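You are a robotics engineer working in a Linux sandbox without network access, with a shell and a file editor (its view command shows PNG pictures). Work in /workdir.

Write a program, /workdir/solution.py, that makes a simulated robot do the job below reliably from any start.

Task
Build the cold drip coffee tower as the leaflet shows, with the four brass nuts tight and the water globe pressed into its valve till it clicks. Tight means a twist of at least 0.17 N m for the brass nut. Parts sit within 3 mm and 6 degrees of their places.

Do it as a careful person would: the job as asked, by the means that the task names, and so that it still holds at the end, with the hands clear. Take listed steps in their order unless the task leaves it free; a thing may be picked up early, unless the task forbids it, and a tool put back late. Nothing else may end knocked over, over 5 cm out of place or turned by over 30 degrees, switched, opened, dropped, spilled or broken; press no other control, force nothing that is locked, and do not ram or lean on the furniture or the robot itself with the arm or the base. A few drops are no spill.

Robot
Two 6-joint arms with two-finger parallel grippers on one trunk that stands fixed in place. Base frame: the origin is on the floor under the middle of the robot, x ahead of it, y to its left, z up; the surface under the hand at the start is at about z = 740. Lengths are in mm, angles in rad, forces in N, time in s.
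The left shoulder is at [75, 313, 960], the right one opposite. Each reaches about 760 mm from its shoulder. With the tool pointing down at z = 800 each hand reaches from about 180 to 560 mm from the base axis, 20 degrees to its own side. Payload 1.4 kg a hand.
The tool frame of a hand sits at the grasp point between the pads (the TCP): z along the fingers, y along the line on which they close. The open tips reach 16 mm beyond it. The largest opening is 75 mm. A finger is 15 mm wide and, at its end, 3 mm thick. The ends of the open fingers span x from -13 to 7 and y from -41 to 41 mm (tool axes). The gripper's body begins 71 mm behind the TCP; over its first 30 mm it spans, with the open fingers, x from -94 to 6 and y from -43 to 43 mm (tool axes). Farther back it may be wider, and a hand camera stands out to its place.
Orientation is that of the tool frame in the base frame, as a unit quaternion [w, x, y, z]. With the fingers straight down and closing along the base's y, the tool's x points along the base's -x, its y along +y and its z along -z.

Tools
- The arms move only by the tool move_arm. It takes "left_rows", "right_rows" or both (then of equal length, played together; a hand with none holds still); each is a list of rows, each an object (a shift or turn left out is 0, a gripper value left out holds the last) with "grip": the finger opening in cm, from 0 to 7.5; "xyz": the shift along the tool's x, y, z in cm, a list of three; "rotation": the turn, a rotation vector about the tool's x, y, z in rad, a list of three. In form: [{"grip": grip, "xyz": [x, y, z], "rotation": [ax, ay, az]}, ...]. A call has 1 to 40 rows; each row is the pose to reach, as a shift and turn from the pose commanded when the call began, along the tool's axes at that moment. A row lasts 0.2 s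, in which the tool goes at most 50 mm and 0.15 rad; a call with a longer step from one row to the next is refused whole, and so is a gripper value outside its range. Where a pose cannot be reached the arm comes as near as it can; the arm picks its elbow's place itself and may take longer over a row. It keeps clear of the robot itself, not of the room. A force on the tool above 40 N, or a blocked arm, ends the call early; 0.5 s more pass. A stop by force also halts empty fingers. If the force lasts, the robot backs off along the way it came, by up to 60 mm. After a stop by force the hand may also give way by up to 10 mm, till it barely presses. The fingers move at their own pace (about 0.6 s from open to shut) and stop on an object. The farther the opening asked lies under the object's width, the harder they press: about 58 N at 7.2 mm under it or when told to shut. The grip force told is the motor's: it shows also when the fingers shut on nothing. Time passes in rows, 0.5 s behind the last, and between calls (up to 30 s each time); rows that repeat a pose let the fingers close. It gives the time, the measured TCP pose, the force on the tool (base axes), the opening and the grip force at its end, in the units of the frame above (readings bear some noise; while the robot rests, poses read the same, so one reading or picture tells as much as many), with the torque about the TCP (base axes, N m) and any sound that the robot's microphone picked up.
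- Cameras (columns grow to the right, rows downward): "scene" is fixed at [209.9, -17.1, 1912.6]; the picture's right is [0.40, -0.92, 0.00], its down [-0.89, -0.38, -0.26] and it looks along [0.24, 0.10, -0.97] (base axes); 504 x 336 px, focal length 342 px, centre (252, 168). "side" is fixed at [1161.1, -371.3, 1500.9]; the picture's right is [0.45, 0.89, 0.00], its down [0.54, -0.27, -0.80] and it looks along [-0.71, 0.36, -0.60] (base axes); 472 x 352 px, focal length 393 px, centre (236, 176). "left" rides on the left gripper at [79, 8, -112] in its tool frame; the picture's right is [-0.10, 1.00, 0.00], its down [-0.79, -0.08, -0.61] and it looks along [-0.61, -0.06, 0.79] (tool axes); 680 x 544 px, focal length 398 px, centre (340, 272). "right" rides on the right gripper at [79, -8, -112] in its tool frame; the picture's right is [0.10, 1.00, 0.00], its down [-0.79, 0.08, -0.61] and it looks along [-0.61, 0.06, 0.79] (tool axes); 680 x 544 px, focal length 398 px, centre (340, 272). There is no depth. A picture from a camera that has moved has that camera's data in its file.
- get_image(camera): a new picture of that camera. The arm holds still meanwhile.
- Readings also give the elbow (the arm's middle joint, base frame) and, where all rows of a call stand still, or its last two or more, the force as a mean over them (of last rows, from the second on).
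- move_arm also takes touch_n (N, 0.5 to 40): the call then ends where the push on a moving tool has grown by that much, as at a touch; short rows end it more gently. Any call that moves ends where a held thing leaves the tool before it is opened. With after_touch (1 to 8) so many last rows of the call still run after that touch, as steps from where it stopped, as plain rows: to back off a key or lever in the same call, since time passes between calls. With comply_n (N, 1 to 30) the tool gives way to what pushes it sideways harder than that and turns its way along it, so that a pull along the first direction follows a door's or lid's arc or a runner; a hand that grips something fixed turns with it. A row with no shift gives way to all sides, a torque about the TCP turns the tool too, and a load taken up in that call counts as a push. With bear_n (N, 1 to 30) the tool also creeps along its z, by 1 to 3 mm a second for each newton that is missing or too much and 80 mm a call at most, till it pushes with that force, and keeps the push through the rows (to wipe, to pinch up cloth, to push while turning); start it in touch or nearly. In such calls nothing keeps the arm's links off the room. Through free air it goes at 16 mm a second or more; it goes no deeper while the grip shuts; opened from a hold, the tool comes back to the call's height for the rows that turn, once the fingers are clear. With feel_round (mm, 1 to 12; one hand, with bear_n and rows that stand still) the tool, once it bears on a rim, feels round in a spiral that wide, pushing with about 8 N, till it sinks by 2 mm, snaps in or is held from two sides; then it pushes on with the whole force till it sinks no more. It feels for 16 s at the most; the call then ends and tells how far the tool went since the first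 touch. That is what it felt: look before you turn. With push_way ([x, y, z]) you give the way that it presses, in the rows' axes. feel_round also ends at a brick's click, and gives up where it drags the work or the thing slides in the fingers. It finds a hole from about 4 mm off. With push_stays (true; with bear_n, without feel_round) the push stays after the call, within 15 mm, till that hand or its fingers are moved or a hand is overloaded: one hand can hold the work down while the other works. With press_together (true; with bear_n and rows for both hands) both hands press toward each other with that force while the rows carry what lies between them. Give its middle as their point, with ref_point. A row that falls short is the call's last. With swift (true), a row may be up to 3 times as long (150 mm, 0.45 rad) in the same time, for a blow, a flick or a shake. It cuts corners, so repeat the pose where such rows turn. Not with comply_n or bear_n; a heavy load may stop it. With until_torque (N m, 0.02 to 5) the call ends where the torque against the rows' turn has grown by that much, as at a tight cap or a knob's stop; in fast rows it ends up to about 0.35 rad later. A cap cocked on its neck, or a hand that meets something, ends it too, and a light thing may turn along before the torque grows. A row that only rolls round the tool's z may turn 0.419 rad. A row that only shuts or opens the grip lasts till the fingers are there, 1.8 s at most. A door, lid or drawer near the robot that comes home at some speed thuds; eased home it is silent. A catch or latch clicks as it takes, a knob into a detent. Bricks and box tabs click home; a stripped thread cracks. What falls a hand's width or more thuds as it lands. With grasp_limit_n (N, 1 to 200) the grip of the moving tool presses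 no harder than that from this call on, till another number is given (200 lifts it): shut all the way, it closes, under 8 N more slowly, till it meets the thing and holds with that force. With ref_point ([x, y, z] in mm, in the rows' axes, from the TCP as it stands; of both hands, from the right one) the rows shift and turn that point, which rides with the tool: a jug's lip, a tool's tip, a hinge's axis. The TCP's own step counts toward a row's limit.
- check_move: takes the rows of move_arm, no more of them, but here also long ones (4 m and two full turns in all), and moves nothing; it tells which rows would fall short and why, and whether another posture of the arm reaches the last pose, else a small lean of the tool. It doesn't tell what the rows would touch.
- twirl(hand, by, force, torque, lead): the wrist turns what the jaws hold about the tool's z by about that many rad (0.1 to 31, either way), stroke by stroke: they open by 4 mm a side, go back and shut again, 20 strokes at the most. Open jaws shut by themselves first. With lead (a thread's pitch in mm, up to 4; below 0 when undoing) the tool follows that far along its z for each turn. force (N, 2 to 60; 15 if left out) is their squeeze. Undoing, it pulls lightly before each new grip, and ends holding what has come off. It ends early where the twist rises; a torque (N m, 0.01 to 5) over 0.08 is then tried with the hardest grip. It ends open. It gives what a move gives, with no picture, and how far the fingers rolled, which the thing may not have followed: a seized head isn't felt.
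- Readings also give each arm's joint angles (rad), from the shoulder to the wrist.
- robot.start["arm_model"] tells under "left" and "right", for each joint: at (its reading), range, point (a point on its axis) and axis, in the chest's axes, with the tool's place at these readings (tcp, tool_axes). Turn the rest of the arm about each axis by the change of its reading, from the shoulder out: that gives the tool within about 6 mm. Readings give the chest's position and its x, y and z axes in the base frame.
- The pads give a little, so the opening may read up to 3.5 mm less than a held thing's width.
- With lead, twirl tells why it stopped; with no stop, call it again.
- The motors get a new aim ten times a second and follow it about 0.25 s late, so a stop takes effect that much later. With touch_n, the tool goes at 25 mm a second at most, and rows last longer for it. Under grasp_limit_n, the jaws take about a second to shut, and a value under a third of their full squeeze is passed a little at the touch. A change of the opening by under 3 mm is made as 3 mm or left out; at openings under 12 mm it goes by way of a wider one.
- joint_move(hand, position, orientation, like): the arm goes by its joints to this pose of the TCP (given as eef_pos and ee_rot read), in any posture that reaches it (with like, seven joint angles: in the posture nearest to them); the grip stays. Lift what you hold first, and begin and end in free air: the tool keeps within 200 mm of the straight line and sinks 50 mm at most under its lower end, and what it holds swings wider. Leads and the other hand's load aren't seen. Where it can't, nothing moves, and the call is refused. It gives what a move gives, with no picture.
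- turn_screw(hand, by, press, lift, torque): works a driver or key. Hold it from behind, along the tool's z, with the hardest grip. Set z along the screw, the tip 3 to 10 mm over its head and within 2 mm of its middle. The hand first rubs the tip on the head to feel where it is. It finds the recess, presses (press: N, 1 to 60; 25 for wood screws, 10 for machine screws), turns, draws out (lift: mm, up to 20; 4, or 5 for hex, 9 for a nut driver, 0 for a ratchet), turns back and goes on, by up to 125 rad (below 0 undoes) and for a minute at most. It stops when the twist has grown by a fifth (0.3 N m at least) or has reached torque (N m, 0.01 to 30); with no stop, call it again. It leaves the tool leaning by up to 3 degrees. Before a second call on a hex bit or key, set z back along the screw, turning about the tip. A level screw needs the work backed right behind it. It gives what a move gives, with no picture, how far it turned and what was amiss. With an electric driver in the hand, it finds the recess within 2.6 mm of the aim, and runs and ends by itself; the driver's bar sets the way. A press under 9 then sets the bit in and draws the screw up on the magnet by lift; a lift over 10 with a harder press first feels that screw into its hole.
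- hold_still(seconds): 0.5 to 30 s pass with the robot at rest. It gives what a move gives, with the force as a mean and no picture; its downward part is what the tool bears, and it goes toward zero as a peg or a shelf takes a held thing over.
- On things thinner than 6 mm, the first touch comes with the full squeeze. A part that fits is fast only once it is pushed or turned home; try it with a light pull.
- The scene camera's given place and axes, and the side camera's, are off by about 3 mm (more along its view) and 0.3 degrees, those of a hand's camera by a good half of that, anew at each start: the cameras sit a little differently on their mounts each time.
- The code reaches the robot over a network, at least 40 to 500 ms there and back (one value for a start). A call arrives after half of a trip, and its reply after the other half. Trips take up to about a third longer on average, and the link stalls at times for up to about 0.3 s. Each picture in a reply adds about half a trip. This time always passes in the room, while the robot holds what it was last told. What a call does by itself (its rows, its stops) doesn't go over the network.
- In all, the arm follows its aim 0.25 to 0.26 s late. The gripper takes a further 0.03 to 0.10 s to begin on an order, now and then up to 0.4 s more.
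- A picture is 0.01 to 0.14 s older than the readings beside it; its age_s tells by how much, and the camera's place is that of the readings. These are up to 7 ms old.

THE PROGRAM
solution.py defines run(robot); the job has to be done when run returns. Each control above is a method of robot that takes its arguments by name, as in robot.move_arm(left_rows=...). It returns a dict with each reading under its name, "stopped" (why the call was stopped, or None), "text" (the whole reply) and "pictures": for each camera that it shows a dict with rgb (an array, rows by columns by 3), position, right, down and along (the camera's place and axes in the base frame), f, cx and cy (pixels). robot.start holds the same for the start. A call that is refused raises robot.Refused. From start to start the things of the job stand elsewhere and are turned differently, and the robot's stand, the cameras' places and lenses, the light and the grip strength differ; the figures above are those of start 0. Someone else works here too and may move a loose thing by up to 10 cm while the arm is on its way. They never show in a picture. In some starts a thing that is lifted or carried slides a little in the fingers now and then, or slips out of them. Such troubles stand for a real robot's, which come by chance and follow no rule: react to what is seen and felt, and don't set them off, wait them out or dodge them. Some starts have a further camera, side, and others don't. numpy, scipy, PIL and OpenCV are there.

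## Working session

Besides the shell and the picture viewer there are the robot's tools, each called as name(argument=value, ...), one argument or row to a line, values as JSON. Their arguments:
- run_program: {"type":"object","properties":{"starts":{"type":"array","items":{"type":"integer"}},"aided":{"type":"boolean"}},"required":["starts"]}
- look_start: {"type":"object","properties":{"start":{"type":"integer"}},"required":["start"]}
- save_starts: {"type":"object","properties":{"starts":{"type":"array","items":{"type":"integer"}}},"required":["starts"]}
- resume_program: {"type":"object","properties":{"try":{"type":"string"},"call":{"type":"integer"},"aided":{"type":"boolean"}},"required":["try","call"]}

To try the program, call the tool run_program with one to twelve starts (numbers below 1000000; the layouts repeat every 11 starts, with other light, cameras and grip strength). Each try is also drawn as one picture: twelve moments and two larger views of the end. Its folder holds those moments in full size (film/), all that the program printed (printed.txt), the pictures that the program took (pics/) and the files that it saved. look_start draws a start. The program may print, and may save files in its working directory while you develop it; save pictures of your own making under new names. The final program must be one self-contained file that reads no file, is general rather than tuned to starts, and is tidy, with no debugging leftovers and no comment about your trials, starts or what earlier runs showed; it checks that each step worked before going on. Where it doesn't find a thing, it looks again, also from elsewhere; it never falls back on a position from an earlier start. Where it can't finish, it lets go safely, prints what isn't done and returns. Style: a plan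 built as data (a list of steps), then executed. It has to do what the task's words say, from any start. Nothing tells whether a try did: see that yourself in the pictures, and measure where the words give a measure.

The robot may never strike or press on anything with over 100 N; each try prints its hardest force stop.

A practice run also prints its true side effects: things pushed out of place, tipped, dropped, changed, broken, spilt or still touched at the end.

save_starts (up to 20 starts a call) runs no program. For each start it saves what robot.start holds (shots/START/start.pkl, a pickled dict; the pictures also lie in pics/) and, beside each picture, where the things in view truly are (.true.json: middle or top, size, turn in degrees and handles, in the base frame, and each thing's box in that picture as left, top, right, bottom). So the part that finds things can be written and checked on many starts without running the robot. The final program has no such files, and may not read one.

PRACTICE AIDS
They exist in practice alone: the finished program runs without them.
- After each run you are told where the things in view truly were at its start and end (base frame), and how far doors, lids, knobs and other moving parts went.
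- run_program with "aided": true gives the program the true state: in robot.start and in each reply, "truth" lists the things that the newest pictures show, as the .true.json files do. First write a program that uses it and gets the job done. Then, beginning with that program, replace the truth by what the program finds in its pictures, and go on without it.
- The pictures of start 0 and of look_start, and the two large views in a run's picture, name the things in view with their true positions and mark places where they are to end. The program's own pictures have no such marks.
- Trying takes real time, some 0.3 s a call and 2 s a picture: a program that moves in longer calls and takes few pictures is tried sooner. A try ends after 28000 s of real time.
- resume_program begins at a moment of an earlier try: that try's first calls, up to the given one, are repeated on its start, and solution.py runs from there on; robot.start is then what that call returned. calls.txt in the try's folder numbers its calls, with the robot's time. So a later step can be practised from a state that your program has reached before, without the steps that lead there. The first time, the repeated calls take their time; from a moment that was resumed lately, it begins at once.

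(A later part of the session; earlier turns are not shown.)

```bash
cd /workdir && cat src/a_geom.py src/b_shape.py src/c_parts.py
```

```text
"""Builds the cold drip coffee tower.

Every part is known by its shape and is tracked by its edges in the pictures. One Kalman filter
holds the places of the parts together with the errors of the arms and cameras, so each look
also calibrates the hand that took it. PLAN, at the end of the file, lists the leaflet's steps.
Lengths are in mm and angles in rad; a pose is a 4 x 4 matrix.
"""
import contextlib
import functools
import itertools
from collections import Counter
from dataclasses import dataclass

import cv2
import numpy as np
from scipy.spatial import ConvexHull
from scipy.spatial.distance import cdist
from scipy.spatial.transform import Rotation

TABLE = 740.0
UP = np.array([0.0, 0.0, 1.0])


class Trouble(Exception):
    """A step did not come out as it should."""


# ---------------------------------------------------------------------------------- geometry

def rx(a):
    c, s = np.cos(a), np.sin(a)
    return np.array([[1, 0, 0], [0, c, -s], [0, s, c]])


def ry(a):
    c, s = np.cos(a), np.sin(a)
    return np.array([[c, 0, s], [0, 1, 0], [-s, 0, c]])


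def rz(a):
    c, s = np.cos(a), np.sin(a)
    return np.array([[c, -s, 0], [s, c, 0], [0, 0, 1]])


def pose(R, p):
    T = np.zeros((4, 4))
    T[:3, :3], T[:3, 3], T[3, 3] = R, p, 1
    return T


def at(x, y, z, yaw=0.0):
    return pose(rz(yaw), (x, y, z))


def inv(T):
    return pose(T[:3, :3].T, -T[:3, :3].T @ T[:3, 3])


def exp(x):
    """The pose of a shift and a rotation vector."""
    return pose(cv2.Rodrigues(np.array(x[3:], float))[0], x[:3])


def log(T):
    return np.r_[T[:3, 3], Rotation.from_matrix(T[:3, :3]).as_rotvec()]


def adjoint(T):
    """Carries a small shift and turn from the frame T into the frame that T is given in."""
    R, p = T[:3, :3], T[:3, 3]
    return np.block([[R, np.cross(p, R.T).T], [np.zeros((3, 3)), R]])


def apply(T, points):
    return np.asarray(points) @ T[:3, :3].T + T[:3, 3]


def shifted(T, by):
    return pose(T[:3, :3], T[:3, 3] + by)


def unit(v):
    return v / np.maximum(np.linalg.norm(v, axis=-1, keepdims=True), 1e-9)


def wrap(a, period=2 * np.pi):
    return (a + period / 2) % period - period / 2


def yaw_of(T):
    return np.arctan2(T[1, 0] - T[0, 1], T[0, 0] + T[1, 1])


def lean_of(T):
    return np.arccos(np.clip(T[2, 2], -1, 1))


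def hand_pose(point, heading, tilt):
    """A hand with level jaws whose fingers lean from straight down towards the heading."""
    return pose(rz(heading) @ ry(np.pi - tilt), point)


# -------------------------------------------------------------------------------- kinematics

SIDE = {"left": -1.0, "right": 1.0}
JOINT_LOW = np.array([-2.583, -1.536, 0.035, -1.536, 0.035, -2.059])
JOINT_HIGH = np.array([3.019, 2.059, 3.054, 1.536, 3.107, 2.059])
UPPER_ARM, FOREARM, WRIST, HAND = 264.0, np.array([-60.0, 0, 245]), 74.0, np.array([44.0, 0, 166.3])


def shoulder(side):
    return np.array([60.0, -300 * SIDE[side], 960.0])


def frames(side, q):
    """The frames of the six links, each at its joint, and of the tool."""
    s, out = SIDE[side], []
    R, p = np.eye(3), shoulder(side)
    for step, turn in (((0, 0, 0), rz(s * q[0])), ((20, 0, 0), ry(q[1])), ((0, 0, UPPER_ARM), ry(q[2])),
                       (FOREARM, ry(q[3])), ((0, 0, WRIST), rx(s * (q[4] - np.pi / 2))),
                       ((0, 0, 0), rz(s * q[5])), (HAND, np.eye(3))):
        p, R = p + R @ step, R @ turn
        out.append(pose(R, p))
    return out


def forward(side, q):
    return frames(side, q)[-1]


def axes(side, F):
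    """The directions of the joints' axes, given the links' frames."""
    s = SIDE[side]
    return np.array([s * F[0][:3, 2], F[1][:3, 1], F[2][:3, 1], F[3][:3, 1], s * F[4][:3, 0], s * F[5][:3, 2]])


def screws(side, q):
    """How the tool moves with each joint, as columns of shift (at the origin) and turn."""
    F = frames(side, q)
    return np.c_[np.cross([T[:3, 3] for T in F[:6]], axes(side, F)), axes(side, F)].T


def inverse(side, T):
    """The joints for a tool pose, and the room (rad) that they leave to their limits and to full stretch."""
    s, fore = SIDE[side], np.linalg.norm(FOREARM)
    wrist = T[:3, 3] - T[:3, :3] @ HAND - shoulder(side)
    swing = np.arctan2(wrist[1], wrist[0])
    M = rz(-swing) @ T[:3, :3]
    pitch = wrap(np.arctan2(M[0, 2], M[2, 2]) - 2.1) + 2.1
    out, up = np.hypot(wrist[0], wrist[1]) - 20 - WRIST * np.sin(pitch), wrist[2] - WRIST * np.cos(pitch)
    cosine = (out ** 2 + up ** 2 - UPPER_ARM ** 2 - fore ** 2) / (2 * UPPER_ARM * fore)
    bend = np.arccos(np.clip(cosine, -1, 1))
    q2 = np.arctan2(out, up) - np.arctan2(fore * np.sin(bend), UPPER_ARM + fore * np.cos(bend))
    q3 = bend + np.arctan2(-FOREARM[0], FOREARM[2])
    q = np.array([s * swing, q2, q3, pitch - q2 - q3, np.pi / 2 - s * np.arcsin(np.clip(M[1, 2], -1, 1)),
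                  s * np.arctan2(M[1, 0], M[1, 1])])
    return q, min(np.min(q - JOINT_LOW), np.min(JOINT_HIGH - q), 1.2 * (0.99 - cosine))


# ------------------------------------------------------------------------------------ shapes

def circle(r, z, n=36):
    a = np.arange(n) * 2 * np.pi / n
    return np.c_[r * np.cos(a), r * np.sin(a), np.full(n, float(z))]


def rectangle(a, b, z, r=0.0):
    """The corners of an a by b rectangle at height z, rounded with radius r."""
    return np.array([[sx * (a / 2 - r) + r * np.cos(t + k * np.pi / 2), sy * (b / 2 - r) + r * np.sin(t + k * np.pi / 2), z]
                     for k, (sx, sy) in enumerate(((1, 1), (-1, 1), (-1, -1), (1, -1)))
                     for t in (np.linspace(0, np.pi / 2, 5) if r else [0])])


def fence(a, b, z=0.0):
    """Points all along the sides of an a by b rectangle."""
    corners = rectangle(a, b, z)
    return np.vstack([np.linspace(p, q, 5)[1:] for p, q in zip(corners, np.roll(corners, 1, 0))])


def square(a, z):
    return rectangle(a, a, z)


def lathe(*profile, n=36):
    """The corners of a turned part whose profile is given as radius, height, radius, height ..."""
    return np.vstack([circle(r, z, n) for r, z in zip(profile[::2], profile[1::2])])


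def box(x, y, z):
    """All points that have these coordinates."""
    return np.stack(np.meshgrid(x, y, z, indexing="ij"), -1).reshape(-1, 3).astype(float)


class Solid:
    """A convex lump: its faces as planes, a ball around it, and points spread over its skin."""

    def __init__(self, corners, opaque=True):
        self.hull, self.opaque = ConvexHull(corners), opaque
        planes = self.hull.equations
        self.planes = planes[np.unique(np.round(planes, 3), axis=0, return_index=True)[1]]
        self.middle = (corners.min(0) + corners.max(0)) / 2
        self.radius = np.linalg.norm(corners - self.middle, axis=1).max()

    def skin(self, spacing):
        points = [self.hull.points[self.hull.vertices]]
        for corners in self.hull.points[self.hull.simplices]:
            n = int(np.linalg.norm(corners - np.roll(corners, 1, 0), axis=1).max() / spacing * 2) + 1
            points.append(np.array([(i, j, n - i - j) for i in range(n + 1) for j in range(n + 1 - i)]) @ corners / n)
        points = np.vstack(points)
        return points[np.unique(np.round(points / spacing), axis=0, return_index=True)[1]]

    def distance(self, points):
        """A lower bound of each point's distance; negative inside."""
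        return (points @ self.planes[:, :3].T + self.planes[:, 3]).max(-1)

    def hides(self, eye, points):
        towards = (points - eye) @ self.planes[:, :3].T
        t = -(self.planes[:, :3] @ eye + self.planes[:, 3] + 0.5) / np.where(np.abs(towards) < 1e-9, 1e-9, towards)
        return np.where(towards < 0, t, 0).max(1) < np.where(towards >= 0, t, 1).min(1)


class Shape:
    """Convex solids, and samples along the edges that a camera can find.

    A sample is a point, its edge's direction, the normals of the two faces that meet there, and
    whether the edge is a crease, which shows also where it is not part of the outline. Warmth is
    the least logarithm of red over blue that the shape shows beside its edges.
    """

    def __init__(self, warmth=-9.0, step=3.0, spacing=9.0):
        self.step, self.spacing, self.edges, self.solids, self._skin = step, spacing, np.zeros((0, 13)), [], None
        self.warmth, self.paints, self.period = warmth, [], 0.0

    def edge(self, a, b, first=UP, second=UP, crease=True):
        n = max(1, round(np.linalg.norm(b - a) / self.step))
        samples = [np.r_[a + (b - a) * (i + 0.5) / n, unit(b - a), first, second, crease] for i in range(n)]
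        self.edges = np.vstack([self.edges] + samples)
        return self

    def rim(self, loop, facing=UP):
        """A closed edge that is seen from one side; from all sides if it faces nowhere."""
        for a, b in zip(loop, np.roll(loop, -1, 0)):
            self.edge(a, b, facing, facing)
        return self

    def lump(self, *loops, opaque=True):
        """A solid whose edges are not looked for."""
        self.solids.append(Solid(np.vstack(loops), opaque))
        return self

    def outline(self, *loops, creases=True, where=lambda a, b: True):
        hull = ConvexHull(np.vstack(loops))
        normals = hull.equations[:, :3]
        for i, corners in enumerate(hull.simplices):
            for k, j in enumerate(hull.neighbors[i]):
                a, b = hull.points[np.delete(corners, k)]
                if j > i and normals[i] @ normals[j] < 0.99999 and where(a, b):
                    self.edge(a, b, normals[i], normals[j], creases and normals[i] @ normals[j] < 0.8)
        return self

    def solid(self, *loops, opaque=True, **options):
        return self.lump(*loops, opaque=opaque).outline(*loops, **options)

    def paint(self, colour, *points):
        """Level points at which a colour shows from above while the shape rests on the table."""
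        self.paints.append((colour, np.vstack(points)))
        return self

    def repeats(self, period):
        """The turn after which the shape looks the same; it is 0 for a round one."""
        self.period = period
        return self

    def skin(self):
        if self._skin is None:
            self._skin = np.vstack([solid.skin(self.spacing) for solid in self.solids])
        return self._skin

    def lying(self, lean):
        """The pose in which the shape lies on the ground over the origin, tipped by an angle."""
        points = self.skin() @ ry(lean).T
        return pose(ry(lean), (-(points[:, 0].min() + points[:, 0].max()) / 2, 0, -points[:, 2].min()))


def upright_edges(a, b):
    return abs(a[2] - b[2]) > 0.1


# ------------------------------------------------------------------------------------- parts
# A part's origin is the middle of the face on which it rests.

CORNERS = [np.array([x, y, 0.0]) for x in (70, -70) for y in (45, -45)]
SLOTS = (75, 25, -25, -75)
WOODEN, BRAZEN = 0.17, 0.45

# Mean and spread of the logarithms of brightness, red over green and blue over green, against the table's.
COLOURS = {"table": ((-0.08, 0.0, 0.0), (0.22, 0.04, 0.04)), "stone": ((-0.4, 0.08, 0.18), (0.25, 0.05, 0.05)),
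           "brown": ((-0.5, 0.39, -0.1), (0.35, 0.06, 0.07)), "wood": ((-0.05, 0.25, -0.17), (0.22, 0.05, 0.08)),
           "brass": ((-0.3, 0.33, -0.8), (0.5, 0.13, 0.27)), "amber": ((-0.45, 0.22, -0.27), (0.22, 0.07, 0.13)),
           "white": ((0.45, 0.11, 0.11), (0.15, 0.05, 0.05)), "glass": ((0.07, 0.02, 0.11), (0.15, 0.04, 0.035)),
           "black": ((-1.2, 0.15, 0.1), (0.3, 0.09, 0.1))}


def base_shape():
    shape = Shape().solid(rectangle(174, 124, 0, 5.75), rectangle(174, 124, 24, 5.75))
    shape.outline(lathe(45.15, 24, 45.15, 30.25)).rim(circle(40.05, 24))
    for corner in CORNERS:
        shape.rim(square(11.1, 23.5) + corner)
    return shape.paint("stone", fence(160, 110, 24), circle(25, 24, 6)).paint("table", fence(200, 150)).repeats(np.pi)


def shelf_shape():
    shape = Shape().solid(rectangle(170, 120, 0, 6), rectangle(170, 120, 12, 6)).rim(circle(22.1, 12))
    for corner in CORNERS:
        shape.rim(square(14.75, 12) + corner)
    shape.paint("brown", fence(160, 110, 12), circle(32, 12, 8)).paint("table", circle(10, 0, 6))
    return shape.paint("table", fence(186, 136)).repeats(np.pi)


def dark_pillar_shape():
    shape = Shape(WOODEN).solid(square(20, 0), square(20, 120))
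    shape.solid(square(11, 120), square(11, 143), square(6.5, 146))
    shape.solid(square(11, 0), square(11, -11), square(6.5, -14))
    return shape.paint("brown", fence(96, 8, 18)).paint("table", fence(184, 46, 4)).repeats(np.pi / 2)


def pale_pillar_shape():
    shape = Shape(WOODEN).solid(square(20, 0), square(20, 110))
    shape.solid(square(11, 110), square(11, 118)).solid(lathe(3, 118, 3, 132, n=12))
    return shape.paint("wood", fence(84, 8, 18)).paint("table", fence(156, 46, 4)).repeats(np.pi / 2)


def pillar_rack_shape():
    shape = Shape(WOODEN).solid(rectangle(190, 90, 0, 6), rectangle(190, 90, 19, 6))
    shape.paint("wood", fence(180, 80, 19)).paint("table", fence(224, 124)).paint("wood", box(SLOTS, (25,), (115,)))
    return shape.paint("brown", box(SLOTS, (-25,), (100,))).paint("brown", box(SLOTS, (-25,), (140,))).repeats(2 * np.pi)


def glass_rack_shape():
    shape = Shape(WOODEN).solid(rectangle(244, 72, 0, 6), rectangle(244, 72, 40, 6))
    shape.paint("wood", box((-114, -45, -25, 25), (-29, 29), (40,))).paint("brass", circle(19, 46, 8))
    return shape.paint("glass", circle(35, 78, 12) + (82, 0, 0)).paint("table", fence(280, 110)).repeats(2 * np.pi)


def vessel(body, neck, top, creases, opaque):
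    """A turned glass body with a straight neck of that radius up to its top."""
    shape = Shape().solid(lathe(*body), creases=creases, opaque=opaque)
    return shape.solid(lathe(neck, body[-1], neck, top), creases=False, opaque=False, where=upright_edges).rim(circle(neck, top), 0 * UP)


def carafe_shape():
    shape = vessel((37.8, 0, 39, 1.2, 39, 44.2, 23, 67), 23, 90.3, creases=False, opaque=True)
    return shape.paint("amber", circle(31, 40, 12), circle(12, 40, 4)).paint("table", circle(54, 35, 12))


def globe_shape():
    shape = vessel((13.2, 0, 39, 19.5, 39, 51, 26, 68.5), 26, 84.5, creases=True, opaque=False)
    return shape.lump(lathe(12, 0, 12, -22), opaque=False)


def cup_shape():
    shape = Shape().solid(lathe(27.25, 0, 27.25, 62.3), creases=False, opaque=False, where=upright_edges)
    shape.rim(circle(27.25, 62.3), 0 * UP).solid(lathe(27.5, 44.3, 27.5, 56.3))
    return shape.lump(lathe(19, 0, 19, -10, 4, -30), opaque=False)


def filter_shape():
    shape = Shape().solid(lathe(24, 0, 24, 4)).solid(lathe(2.5, 4, 2.5, 62, n=12)).solid(lathe(7.1, 62, 7.1, 74, 5.1, 76, n=16))
    return shape.paint("white", circle(16, 4, 12)).paint("table", circle(32, 0, 12))


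def valve_shape():
    shape = Shape().solid(lathe(25, 0, 25, 4)).solid(lathe(17, 4, 17, 22))
    shape.solid(lathe(19.5, 0, 19.5, -9.5, 2.75, -28), creases=False, where=upright_edges)
    return shape.solid(apply(pose(rx(np.pi / 2), (0, 0, 13.7)), lathe(4.7, 24.3, 4.7, 29.2, n=16))).repeats(2 * np.pi)


def lid_shape():
    shape = Shape().solid(lathe(28.2, 8, 28.2, 12.5)).solid(lathe(8, 12.5, 8, 30.2, 6, 32.2, n=20)).solid(lathe(20.5, 0, 20.5, 8))
    return shape.paint("brown", circle(21, 12, 12)).paint("brass", circle(3, 26, 4)).paint("table", circle(38, 6, 12))


def nut_shape():
    shape = Shape(BRAZEN, step=2.0).solid(lathe(11.9, 0, 11.9, 10.4)).lump(lathe(9.2, 10.4, 7.3, 14, 3, 16.5))
    shape.rim(circle(9.5, 10.4, 24)).rim(circle(3.7, 0, 20), -UP)
    return shape.paint("brass", circle(7, 9, 8)).paint("table", circle(22, 4, 12))


TIPS, PADS = np.array([2.0, 0, 12]), np.array([-2.0, 0, 3])
BETWEEN, KNOB = (TIPS + PADS) / 2, box((-2, 2), (-25.5, -28), (12, 15.5))
# Tilts of the hand against a part's axis, in degrees; the last two sets are for parts that have fallen over.
LOW, STEEP = (16, 23, 30, 37, 44, 51), (23, 30, 37, 44, 51, 58, 65, 72, 80, 88)
ACROSS, OVER = (100, 125, -55, -80), (147, -133)
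SIDEWAYS = np.pi / 2


@dataclass
class Hold:
    """A way to hold a part."""
    point: tuple
    tip: np.ndarray                 # the tool's point that goes to the part's
    width: float                    # between the fingers
    tilts: tuple
    heading: float = 0.0
    play: float = 9.0               # beside each open finger
    cost: float = 0.0               # what speaks against it

    @property
    def opening(self):
        return self.width + 2 * self.play


@dataclass
class Kind:
    """What is known of a kind of part."""
    shape: Shape
    weight: float = 0.0
    holds: tuple = ()
    entry: float = 0.0              # the height over its seat at which the part meets what takes it
    push: float = 2.0               # the force that seats it
    lead: float = 0.0               # how far to aim short, since a soft arm creeps outward at a touch
    rests: tuple = (0,)             # the leans in which it can lie on the table
    lays: tuple = (0, 0.17)         # the leans at which it may be let go there, the best first
    least: float = 0.45             # the share of its edges that a picture must show
    landmark: bool = False
    snaps: bool = False


def pillar_kind(shape, weight, z, lead):
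    holds = [Hold((0, 0, z + up), tip, 20, STEEP + ACROSS, play=6.5, cost=cost)
             for up, tip, cost in ((0, PADS, 0), (12, PADS, 0.4), (0, TIPS, 1))]
    return Kind(shape, weight, holds, 14, 4, lead, (SIDEWAYS,), (SIDEWAYS, 1.74), landmark=True)


KINDS = {
    "base": Kind(base_shape(), landmark=True),
    "pillar rack": Kind(pillar_rack_shape(), landmark=True),
    "glass rack": Kind(glass_rack_shape(), least=0.4, landmark=True),
    "carafe": Kind(carafe_shape(), 1.2,
                   (Hold((0, 0, 74), TIPS, 46, LOW), Hold((0, 0, 79), BETWEEN, 46, (58, 65, 72, 100, 118, -62, -80), cost=1.5)),
                   entry=6.3, rests=(0, SIDEWAYS), lays=(0, 0.3, SIDEWAYS), least=0.4),
    "dark pillar": pillar_kind(dark_pillar_shape(), 0.35, 91, 1.3),
    "pale pillar": pillar_kind(pale_pillar_shape(), 0.3, 80, 0.6),
    "shelf": Kind(shelf_shape(), 1.6, [Hold((0, y, 7), TIPS, 40, LOW) for y in (40, -40)], 26, 3, least=0.5, landmark=True),
    "cup": Kind(cup_shape(), 0.7,
                (Hold((0, 0, 32), PADS, 55, STEEP + ACROSS + OVER), Hold((0, 0, 50), PADS, 55, STEEP, cost=0.5)),
                entry=30, rests=(0, SIDEWAYS, np.pi), lays=(SIDEWAYS, 1.9)),
    "filter": Kind(filter_shape(), 0.3,
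                   (Hold((0, 0, 68), BETWEEN, 14, LOW), Hold((0, 0, 68), TIPS, 14, LOW, cost=0.4),
                    Hold((0, 0, 68), TIPS, 14, STEEP[5:] + ACROSS, cost=1.5)),
                   entry=58, push=1, rests=(0, 1.81), lays=(0, 0.4, 1.81)),
    "nut": Kind(nut_shape(), 0.4, (Hold((0, 0, 7.7), TIPS, 24, (*LOW, 58, -43, 100, -80, *OVER), play=7),),
                entry=3.4, rests=(0, SIDEWAYS, 2.67, np.pi), lays=(0, 0.17, SIDEWAYS, 1.74)),
    "valve": Kind(valve_shape(), 1.5,
                  [Hold((0, -6, 13), TIPS, 46, (*STEEP, -10, -30, 100, -55), heading, 4.5) for heading in (0, np.pi)] +
                  [Hold((0, 0, 14), TIPS, 34, (*STEEP, -10, -30, 100), s * a, cost=2) for s in (1, -1) for a in (1, SIDEWAYS, 2.15)],
                  entry=28, rests=(0, 0.83, 1.99), lays=(0.83, 1.2)),
    "globe": Kind(globe_shape(), 1.5,
                  (Hold((0, 0, 77), PADS, 52, (*STEEP[3:], 100, -80)), Hold((0, 0, -14), BETWEEN, 24, (135, 147, 165, -133), cost=2)),
                  entry=18, rests=(0, SIDEWAYS, 1.94, np.pi), lays=(SIDEWAYS, 1.94), least=0.38, snaps=True),
    "lid": Kind(lid_shape(), 0.4,
                (Hold((0, 0, 22), TIPS, 16, (40, 44, 48, 52, 56)),
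                 Hold((0, 0, 10.2), BETWEEN, 56, (100, 110, 147, 170, -100, -110, -133), cost=3)),
                entry=8, rests=(0, 2.43), lays=(0, 1.0, 1.2, 2.43), least=0.4),
}


def finger_shape(s):
    """A finger of the shut hand in the tool frame; s is the sign of its side."""
    def cut(z, back, thick):
        return box((back, 4), (0, s * thick), (z,))
    shape = Shape().lump(cut(16.5, -4, 2.5), cut(-8, -19, 9))
    return shape.lump(cut(-8, -19, 9), cut(-44, -51, 23), cut(-58, -68, 27)).lump(cut(-56, -72, 27), cut(-68, -92, 27))


def palm_shape(side):
    shape = Shape(spacing=14.0).lump(box((-94, 6), (-43, 43), (-62, -84))).lump(box((-92, -70), (-15, 15), (-84, -112)))
    shape.lump(apply(mount(side), box((-13, 13), (-13, 13), (-25, -1))), opaque=False)
    return shape.lump(lathe(29, -84, 29, -190, n=12) + (-44, 0, 0)).lump(box((70, -20), (-10, 10), (-116, -126)), opaque=False)


def wrist_shape():
    return Shape(spacing=24.0).lump(box((-105, 35), (-36, 36), (40, 106))).lump(box((-36, 36), (-45, 45), (-36, 40)))


def link_shape(start, end):
    return Shape(spacing=30.0).lump(box((-38, 38), (-42, 42), (-36, 36)) + start, box((-34, 34), (-40, 40), (0,)) + end)


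def mount(side):
    """Where a hand's camera sits in the tool frame."""
    s = SIDE[side]
    R = np.array([[0.098 * s, 0.995, 0], [-0.787, 0.077 * s, -0.612], [-0.609, 0.06 * s, 0.791]]).T
    return pose(Rotation.from_matrix(R).as_matrix(), (79, -7.6 * s, -112))
```

```bash
cd /workdir && cat src/i_hand.py src/z_plan.py
```

```text
# ------------------------------------------------------------------- picking up and putting down

def headroom(part, W, grip):
    """How far a hand must rise from its grip on a part at a pose, be it to clear the part or to unseat it."""
    return max(apply(W, part.shape.skin())[:, 2].max() - (W @ grip)[2, 3] + 20, part.kind.entry + 14)


def strain(arm, T, lift, opening, obstacles, bound=np.inf):
    """How hard it is for a hand to come straight down to a pose; infinite where it can't, or beyond the bound."""
    qs, rooms = zip(*(arm.model.solve(shifted(T, height * UP)) for height in (4, lift / 2, lift)))
    cost = 0.08 / max(min(rooms), 1e-3) + 0.4 * (qs[0][4] - np.pi / 2) ** 2 + 0.15 * qs[0][5] ** 2
    if min(rooms) < 0.07 or cost > bound:
        return np.inf
    fingers = arm.clearance(qs[:2], obstacles, opening, which=np.s_[4:]).min()
    rest = arm.clearance(qs, obstacles, which=np.s_[1:4]).min()
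    return cost + max(3 / fingers - 0.6, 0) + max(8 / rest - 0.3, 0) if fingers > 2 and rest > 5 else np.inf


def easiest(arm, part, W, grip, opening, obstacles, setting=False):
    """The least strain of a grip on a part at a pose, and the like turn of the part that has it.

    The valve may, at a cost, be set down with its knob in a wrong direction. For pressing, the wrist should give little.
    """
    period, lift = part.shape.period, headroom(part, W, grip)
    angles = np.arange(0, 2 * np.pi - 1e-3, np.pi / 12 if not period or setting and part.name == "valve" else period)
    tools = {angle: W @ at(0, 0, 0, angle) @ grip for angle in angles}
    best, solutions = (np.inf, 0), {angle: inverse(arm.side, T) for angle, T in tools.items() if abs(T[2, 1]) < 0.45}
    for angle in sorted(solutions, key=lambda angle: -solutions[angle][1]):
        (q, room), T = solutions[angle], tools[angle]
        if room > 0:
            extra = 5 * abs(T[2, 1]) + (4 + 3 * abs(wrap(angle))) * (part.name == "valve" and angle > 0)
            extra += np.abs(arm.give(q, TIPS, 120 * UP)).max() if setting and part.kind.snaps else 0
            best = min(best, (extra + strain(arm, T, lift, opening, obstacles, best[0] - extra), angle))
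    return best[0], at(0, 0, 0, best[1])


@dataclass
class Grip:
    """An arm's hold on a part, with the tool's pose in the part's frame and the turn with which the part is set down."""
    cost: float = np.inf
    arm: Arm = None
    hold: Hold = None
    T: np.ndarray = None
    turn: np.ndarray = None


def choose_grip(world, part, start, seat):
    """The grip that best suits a part both at its start and at its seat."""
    obstacles, best = world.obstacles(but=[part]), Grip()
    for hold, arm in itertools.product(part.kind.holds, world.arms.values()):
        for tilt in hold.tilts:
            T, turns = hand_pose(hold.point, hold.heading, np.radians(tilt)) @ at(*-hold.tip), []
            cost = hold.cost + 0.005 * abs(tilt) + 0.4 * sum(old.arm is arm and np.allclose(old.T[2], T[2]) for old in part.tried)
            for W, setting in ((start, False), (seat, True)):
                more, turn = easiest(arm, part, W, T, hold.opening, obstacles, setting) if cost < best.cost else (np.inf, None)
                cost, turns = cost + more, turns + [turn]
            best = Grip(cost, arm, hold, turns[0] @ T, turns[1]) if cost < best.cost else best
    return best


def pick(world, part, grip):
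    arm, hold, T = grip.arm, grip.hold, grip.T
    lift = headroom(part, part.pose(), T)
    note("fit", part.name, arm.side, grip.cost, np.degrees(np.arccos(-T[2, 2])), T[:3, 3], hold.width, np.degrees(lean_of(part.pose())))
    part.tried.append(grip)
    arm.travel(shifted(part.pose() @ T, lift * UP), grip=hold.opening)
    part.loosen(NUDGED)
    if part not in world.look(arm.side, part):
        raise part.missed()
    arm.line(shifted(part.pose() @ T, 18 * UP), step=7)
    world.look(arm.side, part)
    arm.line(part.pose() @ T, step=4)
    miss = log(inv(part.pose() @ T) @ arm.pose())
    note("pick miss", miss[:3], np.degrees(miss[3:]))
    if np.linalg.norm(miss[:3]) > 1.2:
        arm.settle(part.pose() @ T, TIPS, 1.0)
    arm.grip(0)
    miss = log(inv(part.pose() @ T) @ arm.pose())
    note("closed", arm.opening, miss[:3], np.degrees(miss[3:]))
    if not -5 < arm.opening - hold.width < 3:
        arm.grip(hold.opening)
        arm.rise(lift)
        raise part.missed()
    T, part.home = T @ exp(miss * (1, 0, 1, 0, 1, 0)), (part.carrier, part.T)
    part.put(arm.model, inv(T), IN_HAND, T)
    arm.held, arm.hold = part, hold
    arm.rise(min(lift, part.kind.entry + 26), step=4)
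    note("lifted", arm.opening, arm.force)


def slides(arm):
    """Guesses at the held part's pose: as it was, slid down, or askew. A shelf is held off its middle, so it tips as it slides."""
    part = arm.held
    if part.name == "shelf":
        side = np.sign(inv(part.T)[1, 3])
        poses = [part.T @ pose(rx(side * a), (0, side * 60, 0)) @ at(0, -side * 60, 0) for a in np.arange(0, 0.22, 0.05)]
    else:
        most = np.ptp(part.shape.skin(), axis=0).max() / 5
        poses = [shifted(part.T, -way * arm.pose()[2, :3]) for way in (0, -4, *np.arange(4, most, 4))]
    return [(-0.05 * (k > 0), arm.model, T, SLID) for k, T in enumerate(poses)] + [(-0.05, arm.model, part.T, 0.75 * ASKEW)]


def watch(world, arm, guides):
    """Looks at the held part with its own hand's camera and, if parts guide it, with the other's too. Returns what is seen."""
    part, cameras = arm.held, [arm.side] + [world.other(arm).side] * bool(guides)
    seen = [found for camera in cameras for found in world.look(camera, *guides)]
    part.loosen(0.3 * IN_HAND, inv(part.T))
    guesses, scores = slides(arm), world.scores(cameras, part)
    for camera in cameras:
        guesses = [(*guess[:3], SLID) for guess in world.likeliest(camera, part, guesses, 0)[:5]]
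    score, *guess = guesses[0]
    if score > max(sum(scores) + 0.05 * len(cameras), part.kind.least * len(cameras) * 0.85):
        change = log(inv(part.T) @ guess[1])  # dbg
        note("SLID", part.name, scores, score, change[:3], np.degrees(change[3:]), arm.opening)
        part.put(*guess)
    return seen + [part] * world.make_out(cameras, part)


def placed(support, seat):
    return support.pose() @ seat if support else seat


class Approach:
    """Brings the part that an arm holds to a seat on a support (None: in the room)."""

    def __init__(self, world, arm, support, seat):
        self.world, self.arm, self.support, self.seat, self.part, self.kind = world, arm, support, seat, arm.held, arm.held.kind
        skin = self.part.shape.skin()
        self.foot, self.radius = skin[:, 2].min() * UP, 45 + np.linalg.norm(skin[:, :2], axis=1).max()
        self.mouth = apply(placed(support, seat), self.foot + self.kind.entry * UP)
        self.guides = [other for other in world.parts if support and other.root() is support.root()
                       and cdist([self.mouth], other.points()).min() < self.radius - 25]

    def goal(self, height=0.0):
        """The tool's pose with the part so high over its seat."""
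        T = placed(self.support, self.seat) @ inv(self.part.T)
        return shifted(T, height * UP - self.kind.lead * min(height / self.kind.entry, 1) * unit(T[:3, 2] * (1, 1, 0)))

    def miss(self, height=0.0):
        """How far the part's foot is from where it should be at that height."""
        foot = apply(self.part.T, self.foot)
        return apply(self.arm.pose(), foot) - apply(self.goal(height), foot)

    def orient(self):
        """Chooses the easiest of the like ways in which the part fits. Returns whether there is any."""
        cost, turn = easiest(self.arm, self.part, placed(self.support, self.seat), inv(self.part.T),
                             self.arm.hold.opening, self.world.obstacles(but=[self.part]), True)
        if self.part.name == "valve":
            self.seat = self.seat @ turn
        else:
            self.part.turn_about(self.part.pose() @ inv(turn))
        self.part.bound = self.support, self.seat
        return cost < np.inf

    def align(self):
        """Holds the part just over the place where it enters."""
        world, arm, part, above = self.world, self.arm, self.part, self.kind.entry + 5
        arm.travel(self.goal(min(headroom(part, placed(self.support, self.seat), inv(part.T)), self.kind.entry + 26)))
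        if self.guides:
            face(world, world.other(arm), [[part], self.guides], self.mouth, self.radius, solids(arm.pieces(arm.reach(self.goal()))))
        seen = watch(world, arm, self.guides)
        if self.guides and not any(other.root() is self.support.root() for other in seen):
            raise self.support.root().missed()
        arm.line(self.goal(above), step=4)
        arm.settle(self.goal(above), apply(part.T, self.foot))
        for _ in range(3 if self.guides else 0):
            if part not in watch(world, arm, self.guides):
                raise Trouble(f"the {part.name} can't be made out in the hand")
            off = np.linalg.norm(self.miss(above) * (1, 1, 0.4))
            note("aligned", self.miss(above))
            if off > 1:
                arm.settle(self.goal(above), apply(part.T, self.foot))
            if off < 2.5:
                break

    def lower(self):
        """Lowers the part, first just into its seat and then home, rocking it where it sticks. Returns how far it stays above."""
        arm, kind = self.arm, self.kind
        for height, enough in [(kind.entry - 6, 3)] * (kind.entry > 10) + [(0, 1.2)]:
            arm.line(self.goal(height), step=2.5)
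            for force in kind.push * np.array([0.5, 1, 1, 1.5, 1.5]):
                before = self.miss(height)[2]
                note("gap", self.miss(height), height, arm.force)
                if height and before < enough:
                    break
                arm.shake(self.goal(height + max(before - 2, 0)), -force * UP)
                if self.miss(height)[2] < enough or (force >= kind.push and self.miss(height)[2] > before - 0.4):
                    break
            if self.miss(height)[2] > 4:
                break
        gap = self.miss()[2]
        note("gap", self.miss(), "end", arm.force)
        arm.send([arm.holding(arm.q)] * 2)
        return min(gap, self.miss()[2])

    def release(self):
        arm, part = self.arm, self.part
        part.put(self.support, self.seat, SEATED if self.support else ON_TABLE / 4)
        arm.held = None
        arm.grip(arm.hold.opening)
        arm.rise(part.points()[:, 2].max() - arm.pose()[2, 3] + 20, step=6)


def press(arm):
    """Pushes the held part straight down and eases off again, harder each time. Returns whether it clicked."""
    q = arm.q
    start = arm.pose()  # dbg
    for force in range(16, 45, 4):
        ramp = np.linspace(arm.holding(q), arm.holding(q, -force * UP), force // 4 + 2)
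        reply = arm.send([*ramp, ramp[-1], ramp[-1], *ramp[::-1]])
        note("press", force, arm.force, arm.torque, (arm.pose() - start)[:3, 3], np.degrees(log(inv(start) @ arm.pose())[3:]), arm.opening, reply.get("heard"), arm.give(q, TIPS, -force * UP))
        if reply["stopped"]:
            arm.synchronise()
            arm.follow([q])
        if any(sound in reply.get("heard", "") for sound in ("snap", "click")):
            return True
    return False


def seated(part, support, seat):
    miss = log(inv(seat) @ part.T)
    return part.carrier is support and np.linalg.norm(miss[:3]) < 3 and np.linalg.norm(miss[3:]) < 0.09


def place(world, arm, support, seat):
    """Sets the held part into its seat, lets go, and looks whether it is there."""
    way, part, kind = Approach(world, arm, support, seat), arm.held, arm.held.kind
    if not way.orient():
        put_back(world, arm)
        raise Trouble(f"the {part.name} can't be set in as it is held")
    way.align()
    slack = min(3, 0.65 * kind.entry)
    home = -2.5 < way.lower() < slack
    if not home:
        part.loosen(SLID)
        watch(world, arm, way.guides)
        note("not home?", way.miss())
        home = -3 < way.miss()[2] < slack and apart(way.miss(), 0 * UP) < 4
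    if not home or kind.snaps and not press(arm):
        arm.rise(kind.entry + 10 - min(way.miss()[2], kind.entry), step=4)
        raise Trouble(f"the {part.name} does not go home")
    part.fitted = kind.snaps
    way.release()
    part.loosen(2.5 * SEATED * (1, 1, 2, 1, 1, 1))
    cameras = arm.side, world.other(arm).side
    for camera in cameras:
        world.look(camera, but=part)
    if not world.make_out(cameras, part):
        raise part.missed()
    miss = log(inv(seat) @ part.T)  # dbg
    note("placed", part.name, miss[:3], np.degrees(miss[3:]))


def put_down(world, arm, carrier, T):
    """Lets go of the held part at a place where it does not have to fit exactly."""
    way = Approach(world, arm, carrier, T)
    note("put down")
    way.orient()
    way.align()
    way.lower()
    way.part.doubted = True
    way.release()


def free_spots(world, part, lane):
    """Bare spots of the table with room for a part, clear of the lane and apart from each other: the nearest ones."""
    world.park()
    world.picture("scene")
    camera, xs, ys = world.cameras["scene"].pose(), np.arange(world.edge + 50, 560, 10), np.arange(-540, 540, 10.0)
    bare = cv2.blur(world.views["scene"].colour_map("table", camera, xs, ys, TABLE), (7, 7)) > 0.6
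    spots = np.array([(xs[i], ys[j], TABLE) for i, j in np.argwhere(bare)])
    size, chosen = max(np.ptp(part.shape.skin(), axis=0).max() / 2, 40), []
    room = clearances(spots[:, None] + lathe(size, 5, size / 2, 5, n=12), world.obstacles(but=[part, world.table]) + lane)
    for spot in sorted(spots[room > 15], key=functools.partial(apart, part.middle())):
        chosen += [spot] * all(apart(spot, other) > 20 + 15 * len(chosen) for other in chosen)
    return chosen[:7]


def put_back(world, arm):
    """Puts the held part down where it was taken from or, if something else is there now, on a free spot."""
    part, (carrier, T) = arm.held, arm.held.home
    if not carrier and clearances(apply(T, part.shape.skin())[None], world.obstacles(but=[part, world.table]))[0] < 0:
        T = shifted(T, (free_spots(world, part, [])[0] - T[:3, 3]) * (1, 1, 0))
    put_down(world, arm, carrier, T)


def set_aside(world, part, seat=None, lane=()):
    """Moves a part to a free spot, turning it as near to upright as one grip can, and handy for its seat."""
    kind, spots, rng = part.kind, free_spots(world, part, list(lane)), np.random.default_rng(len(part.tried))
    for lean in kind.lays:
        choices, rest = [], max(rest for rest in kind.rests if rest <= lean)
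        for spot, yaw in itertools.product(spots, np.arange(4) * np.pi / 2 if lean else [0]):
            T = at(*spot, yaw)
            grip = choose_grip(world, part, part.pose(), T @ part.shape.lying(lean))
            if grip.cost < np.inf:
                onward = 0 if seat is None else choose_grip(world, part, T @ part.shape.lying(rest) @ grip.turn, seat).cost
                onward = onward if onward < np.inf else rng.uniform(20, 23)
                choices.append((grip.cost + onward + apart(spot, part.middle()) / 250, grip, T))
        if choices:
            _, grip, T = min(choices, key=lambda choice: choice[0])
            note("aside", grip.arm.side, T[:3, 3], yaw_of(T), lean)
            pick(world, part, grip)
            part.home = None, T @ part.shape.lying(lean) @ grip.turn
            put_down(world, grip.arm, *part.home)
            if not confirm(world, part, rests(part, T)):
                raise part.missed()
            return
    raise Trouble(f"no grip can move the {part.name}")


def fetch(world, parts, seat):
    """Picks up the one of these parts that is easiest to bring to a seat, if need be by way of the table. Returns the arm."""
    for _ in range(4):
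        parts = sorted(parts, key=lambda part: apart(part.middle(), seat[:3, 3]) + 300 * lean_of(part.pose()))
        grip, part = min(((choose_grip(world, part, part.pose(), seat), part) for part in parts[:2]), key=lambda choice: choice[0].cost)
        if grip.cost < np.inf:
            pick(world, part, grip)
            return grip.arm
        set_aside(world, part, seat)
    raise Trouble(f"no grip takes the {part.name} to its place")


def fit(world, name, support, seat):
    """Brings a part into its seat on the support, going on from wherever a mishap has left it."""
    loose = [part for part in world.all(name) if not part.fitted]
    part = next((part for part in world.all(name) if part.carrier is support and np.linalg.norm((part.T - seat)[:3, 3]) < 40), None)
    if not (part and (part.fitted or seated(part, support, seat) and not part.kind.snaps)):
        arm = world.loaded_arm() or fetch(world, [part] if part else loose, support.pose() @ seat)
        part = arm.held
        place(world, arm, support, seat)
        if not (part.fitted or seated(part, support, seat)):
            raise Trouble(f"the {name} sits askew")
    part.fitted = True
    return part


# ---------------------------------------------------------------------------------- the plan
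# A step is a label and a skill; for a part, also its kind, the label of what it sits on, and its seat there.

PLAN = [
    ("survey", survey),
    ("calibration", calibrate),
    ("base", bring_base),
    ("carafe", fit, "carafe", "base", at(0, 0, 24)),
    *[(f"dark pillar {k + 1}", fit, "dark pillar", "base", at(*CORNERS[k] + 24 * UP)) for k in (0, 2, 1, 3)],
    ("lower shelf", fit, "shelf", "base", at(0, 0, 144)),
    ("cup", fit, "cup", "lower shelf", at(0, 0, 12)),
    ("filter", fit, "filter", "cup", at(0, 0, 4)),
    *[(f"pale pillar {k}", fit, "pale pillar", f"dark pillar {k}", at(0, 0, 132)) for k in (1, 3, 2, 4)],
    ("upper shelf", fit, "shelf", "base", at(0, 0, 266)),
    *[(f"nut {k}", screw, "nut", f"pale pillar {k}", at(0, 0, 122)) for k in (1, 2, 3, 4)],
    ("valve", fit, "valve", "upper shelf", at(0, 0, 12, np.pi / 2)),
    ("globe", fit, "globe", "valve", at(0, 0, 26.5)),
    ("lid", fit, "lid", "globe", at(0, 0, 76.5)),
    ("hands clear", World.park),
]
ATTEMPTS = 8


def recover(world, done):
    """Takes stock after a mishap, and brings the base back if it has been moved while it was bare."""
    take_stock(world)
    base = done.get("base")
    if base and "carafe" not in done and apart(base.middle(), base.home[1][:3, 3]) > 20:
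        bring_base(world)


def carry_out(world, done, label, skill, name=None, support=None, seat=None):
    """Does a step; after a mishap it recovers and tries again. Returns whether the step is done."""
    for attempt in range(ATTEMPTS):
        try:
            if "survey" in done and attempt:
                recover(world, done)
            elif "survey" in done:
                glance(world)
            done[label] = skill(world, name, done[support], seat) if name else skill(world)
            keep(label, world, done)
            return True
        except Exception as trouble:
            print(f"{label}: {trouble}")
            world.mishaps += 1
            mishap(world)
    return False


def let_go(world):
    """Puts down what is held and takes the hands away."""
    for arm in world.arms.values():
            if arm.held:
                put_back(world, arm)
            arm.park()


def run(robot):
    world, done = World(robot), {}
    if all(carry_out(world, done, *step) for step in PLAN):
        print("The tower is built.")
    else:
        let_go(world)
        print("Not done:", ", ".join(label for label, *_ in PLAN if label not in done))
```

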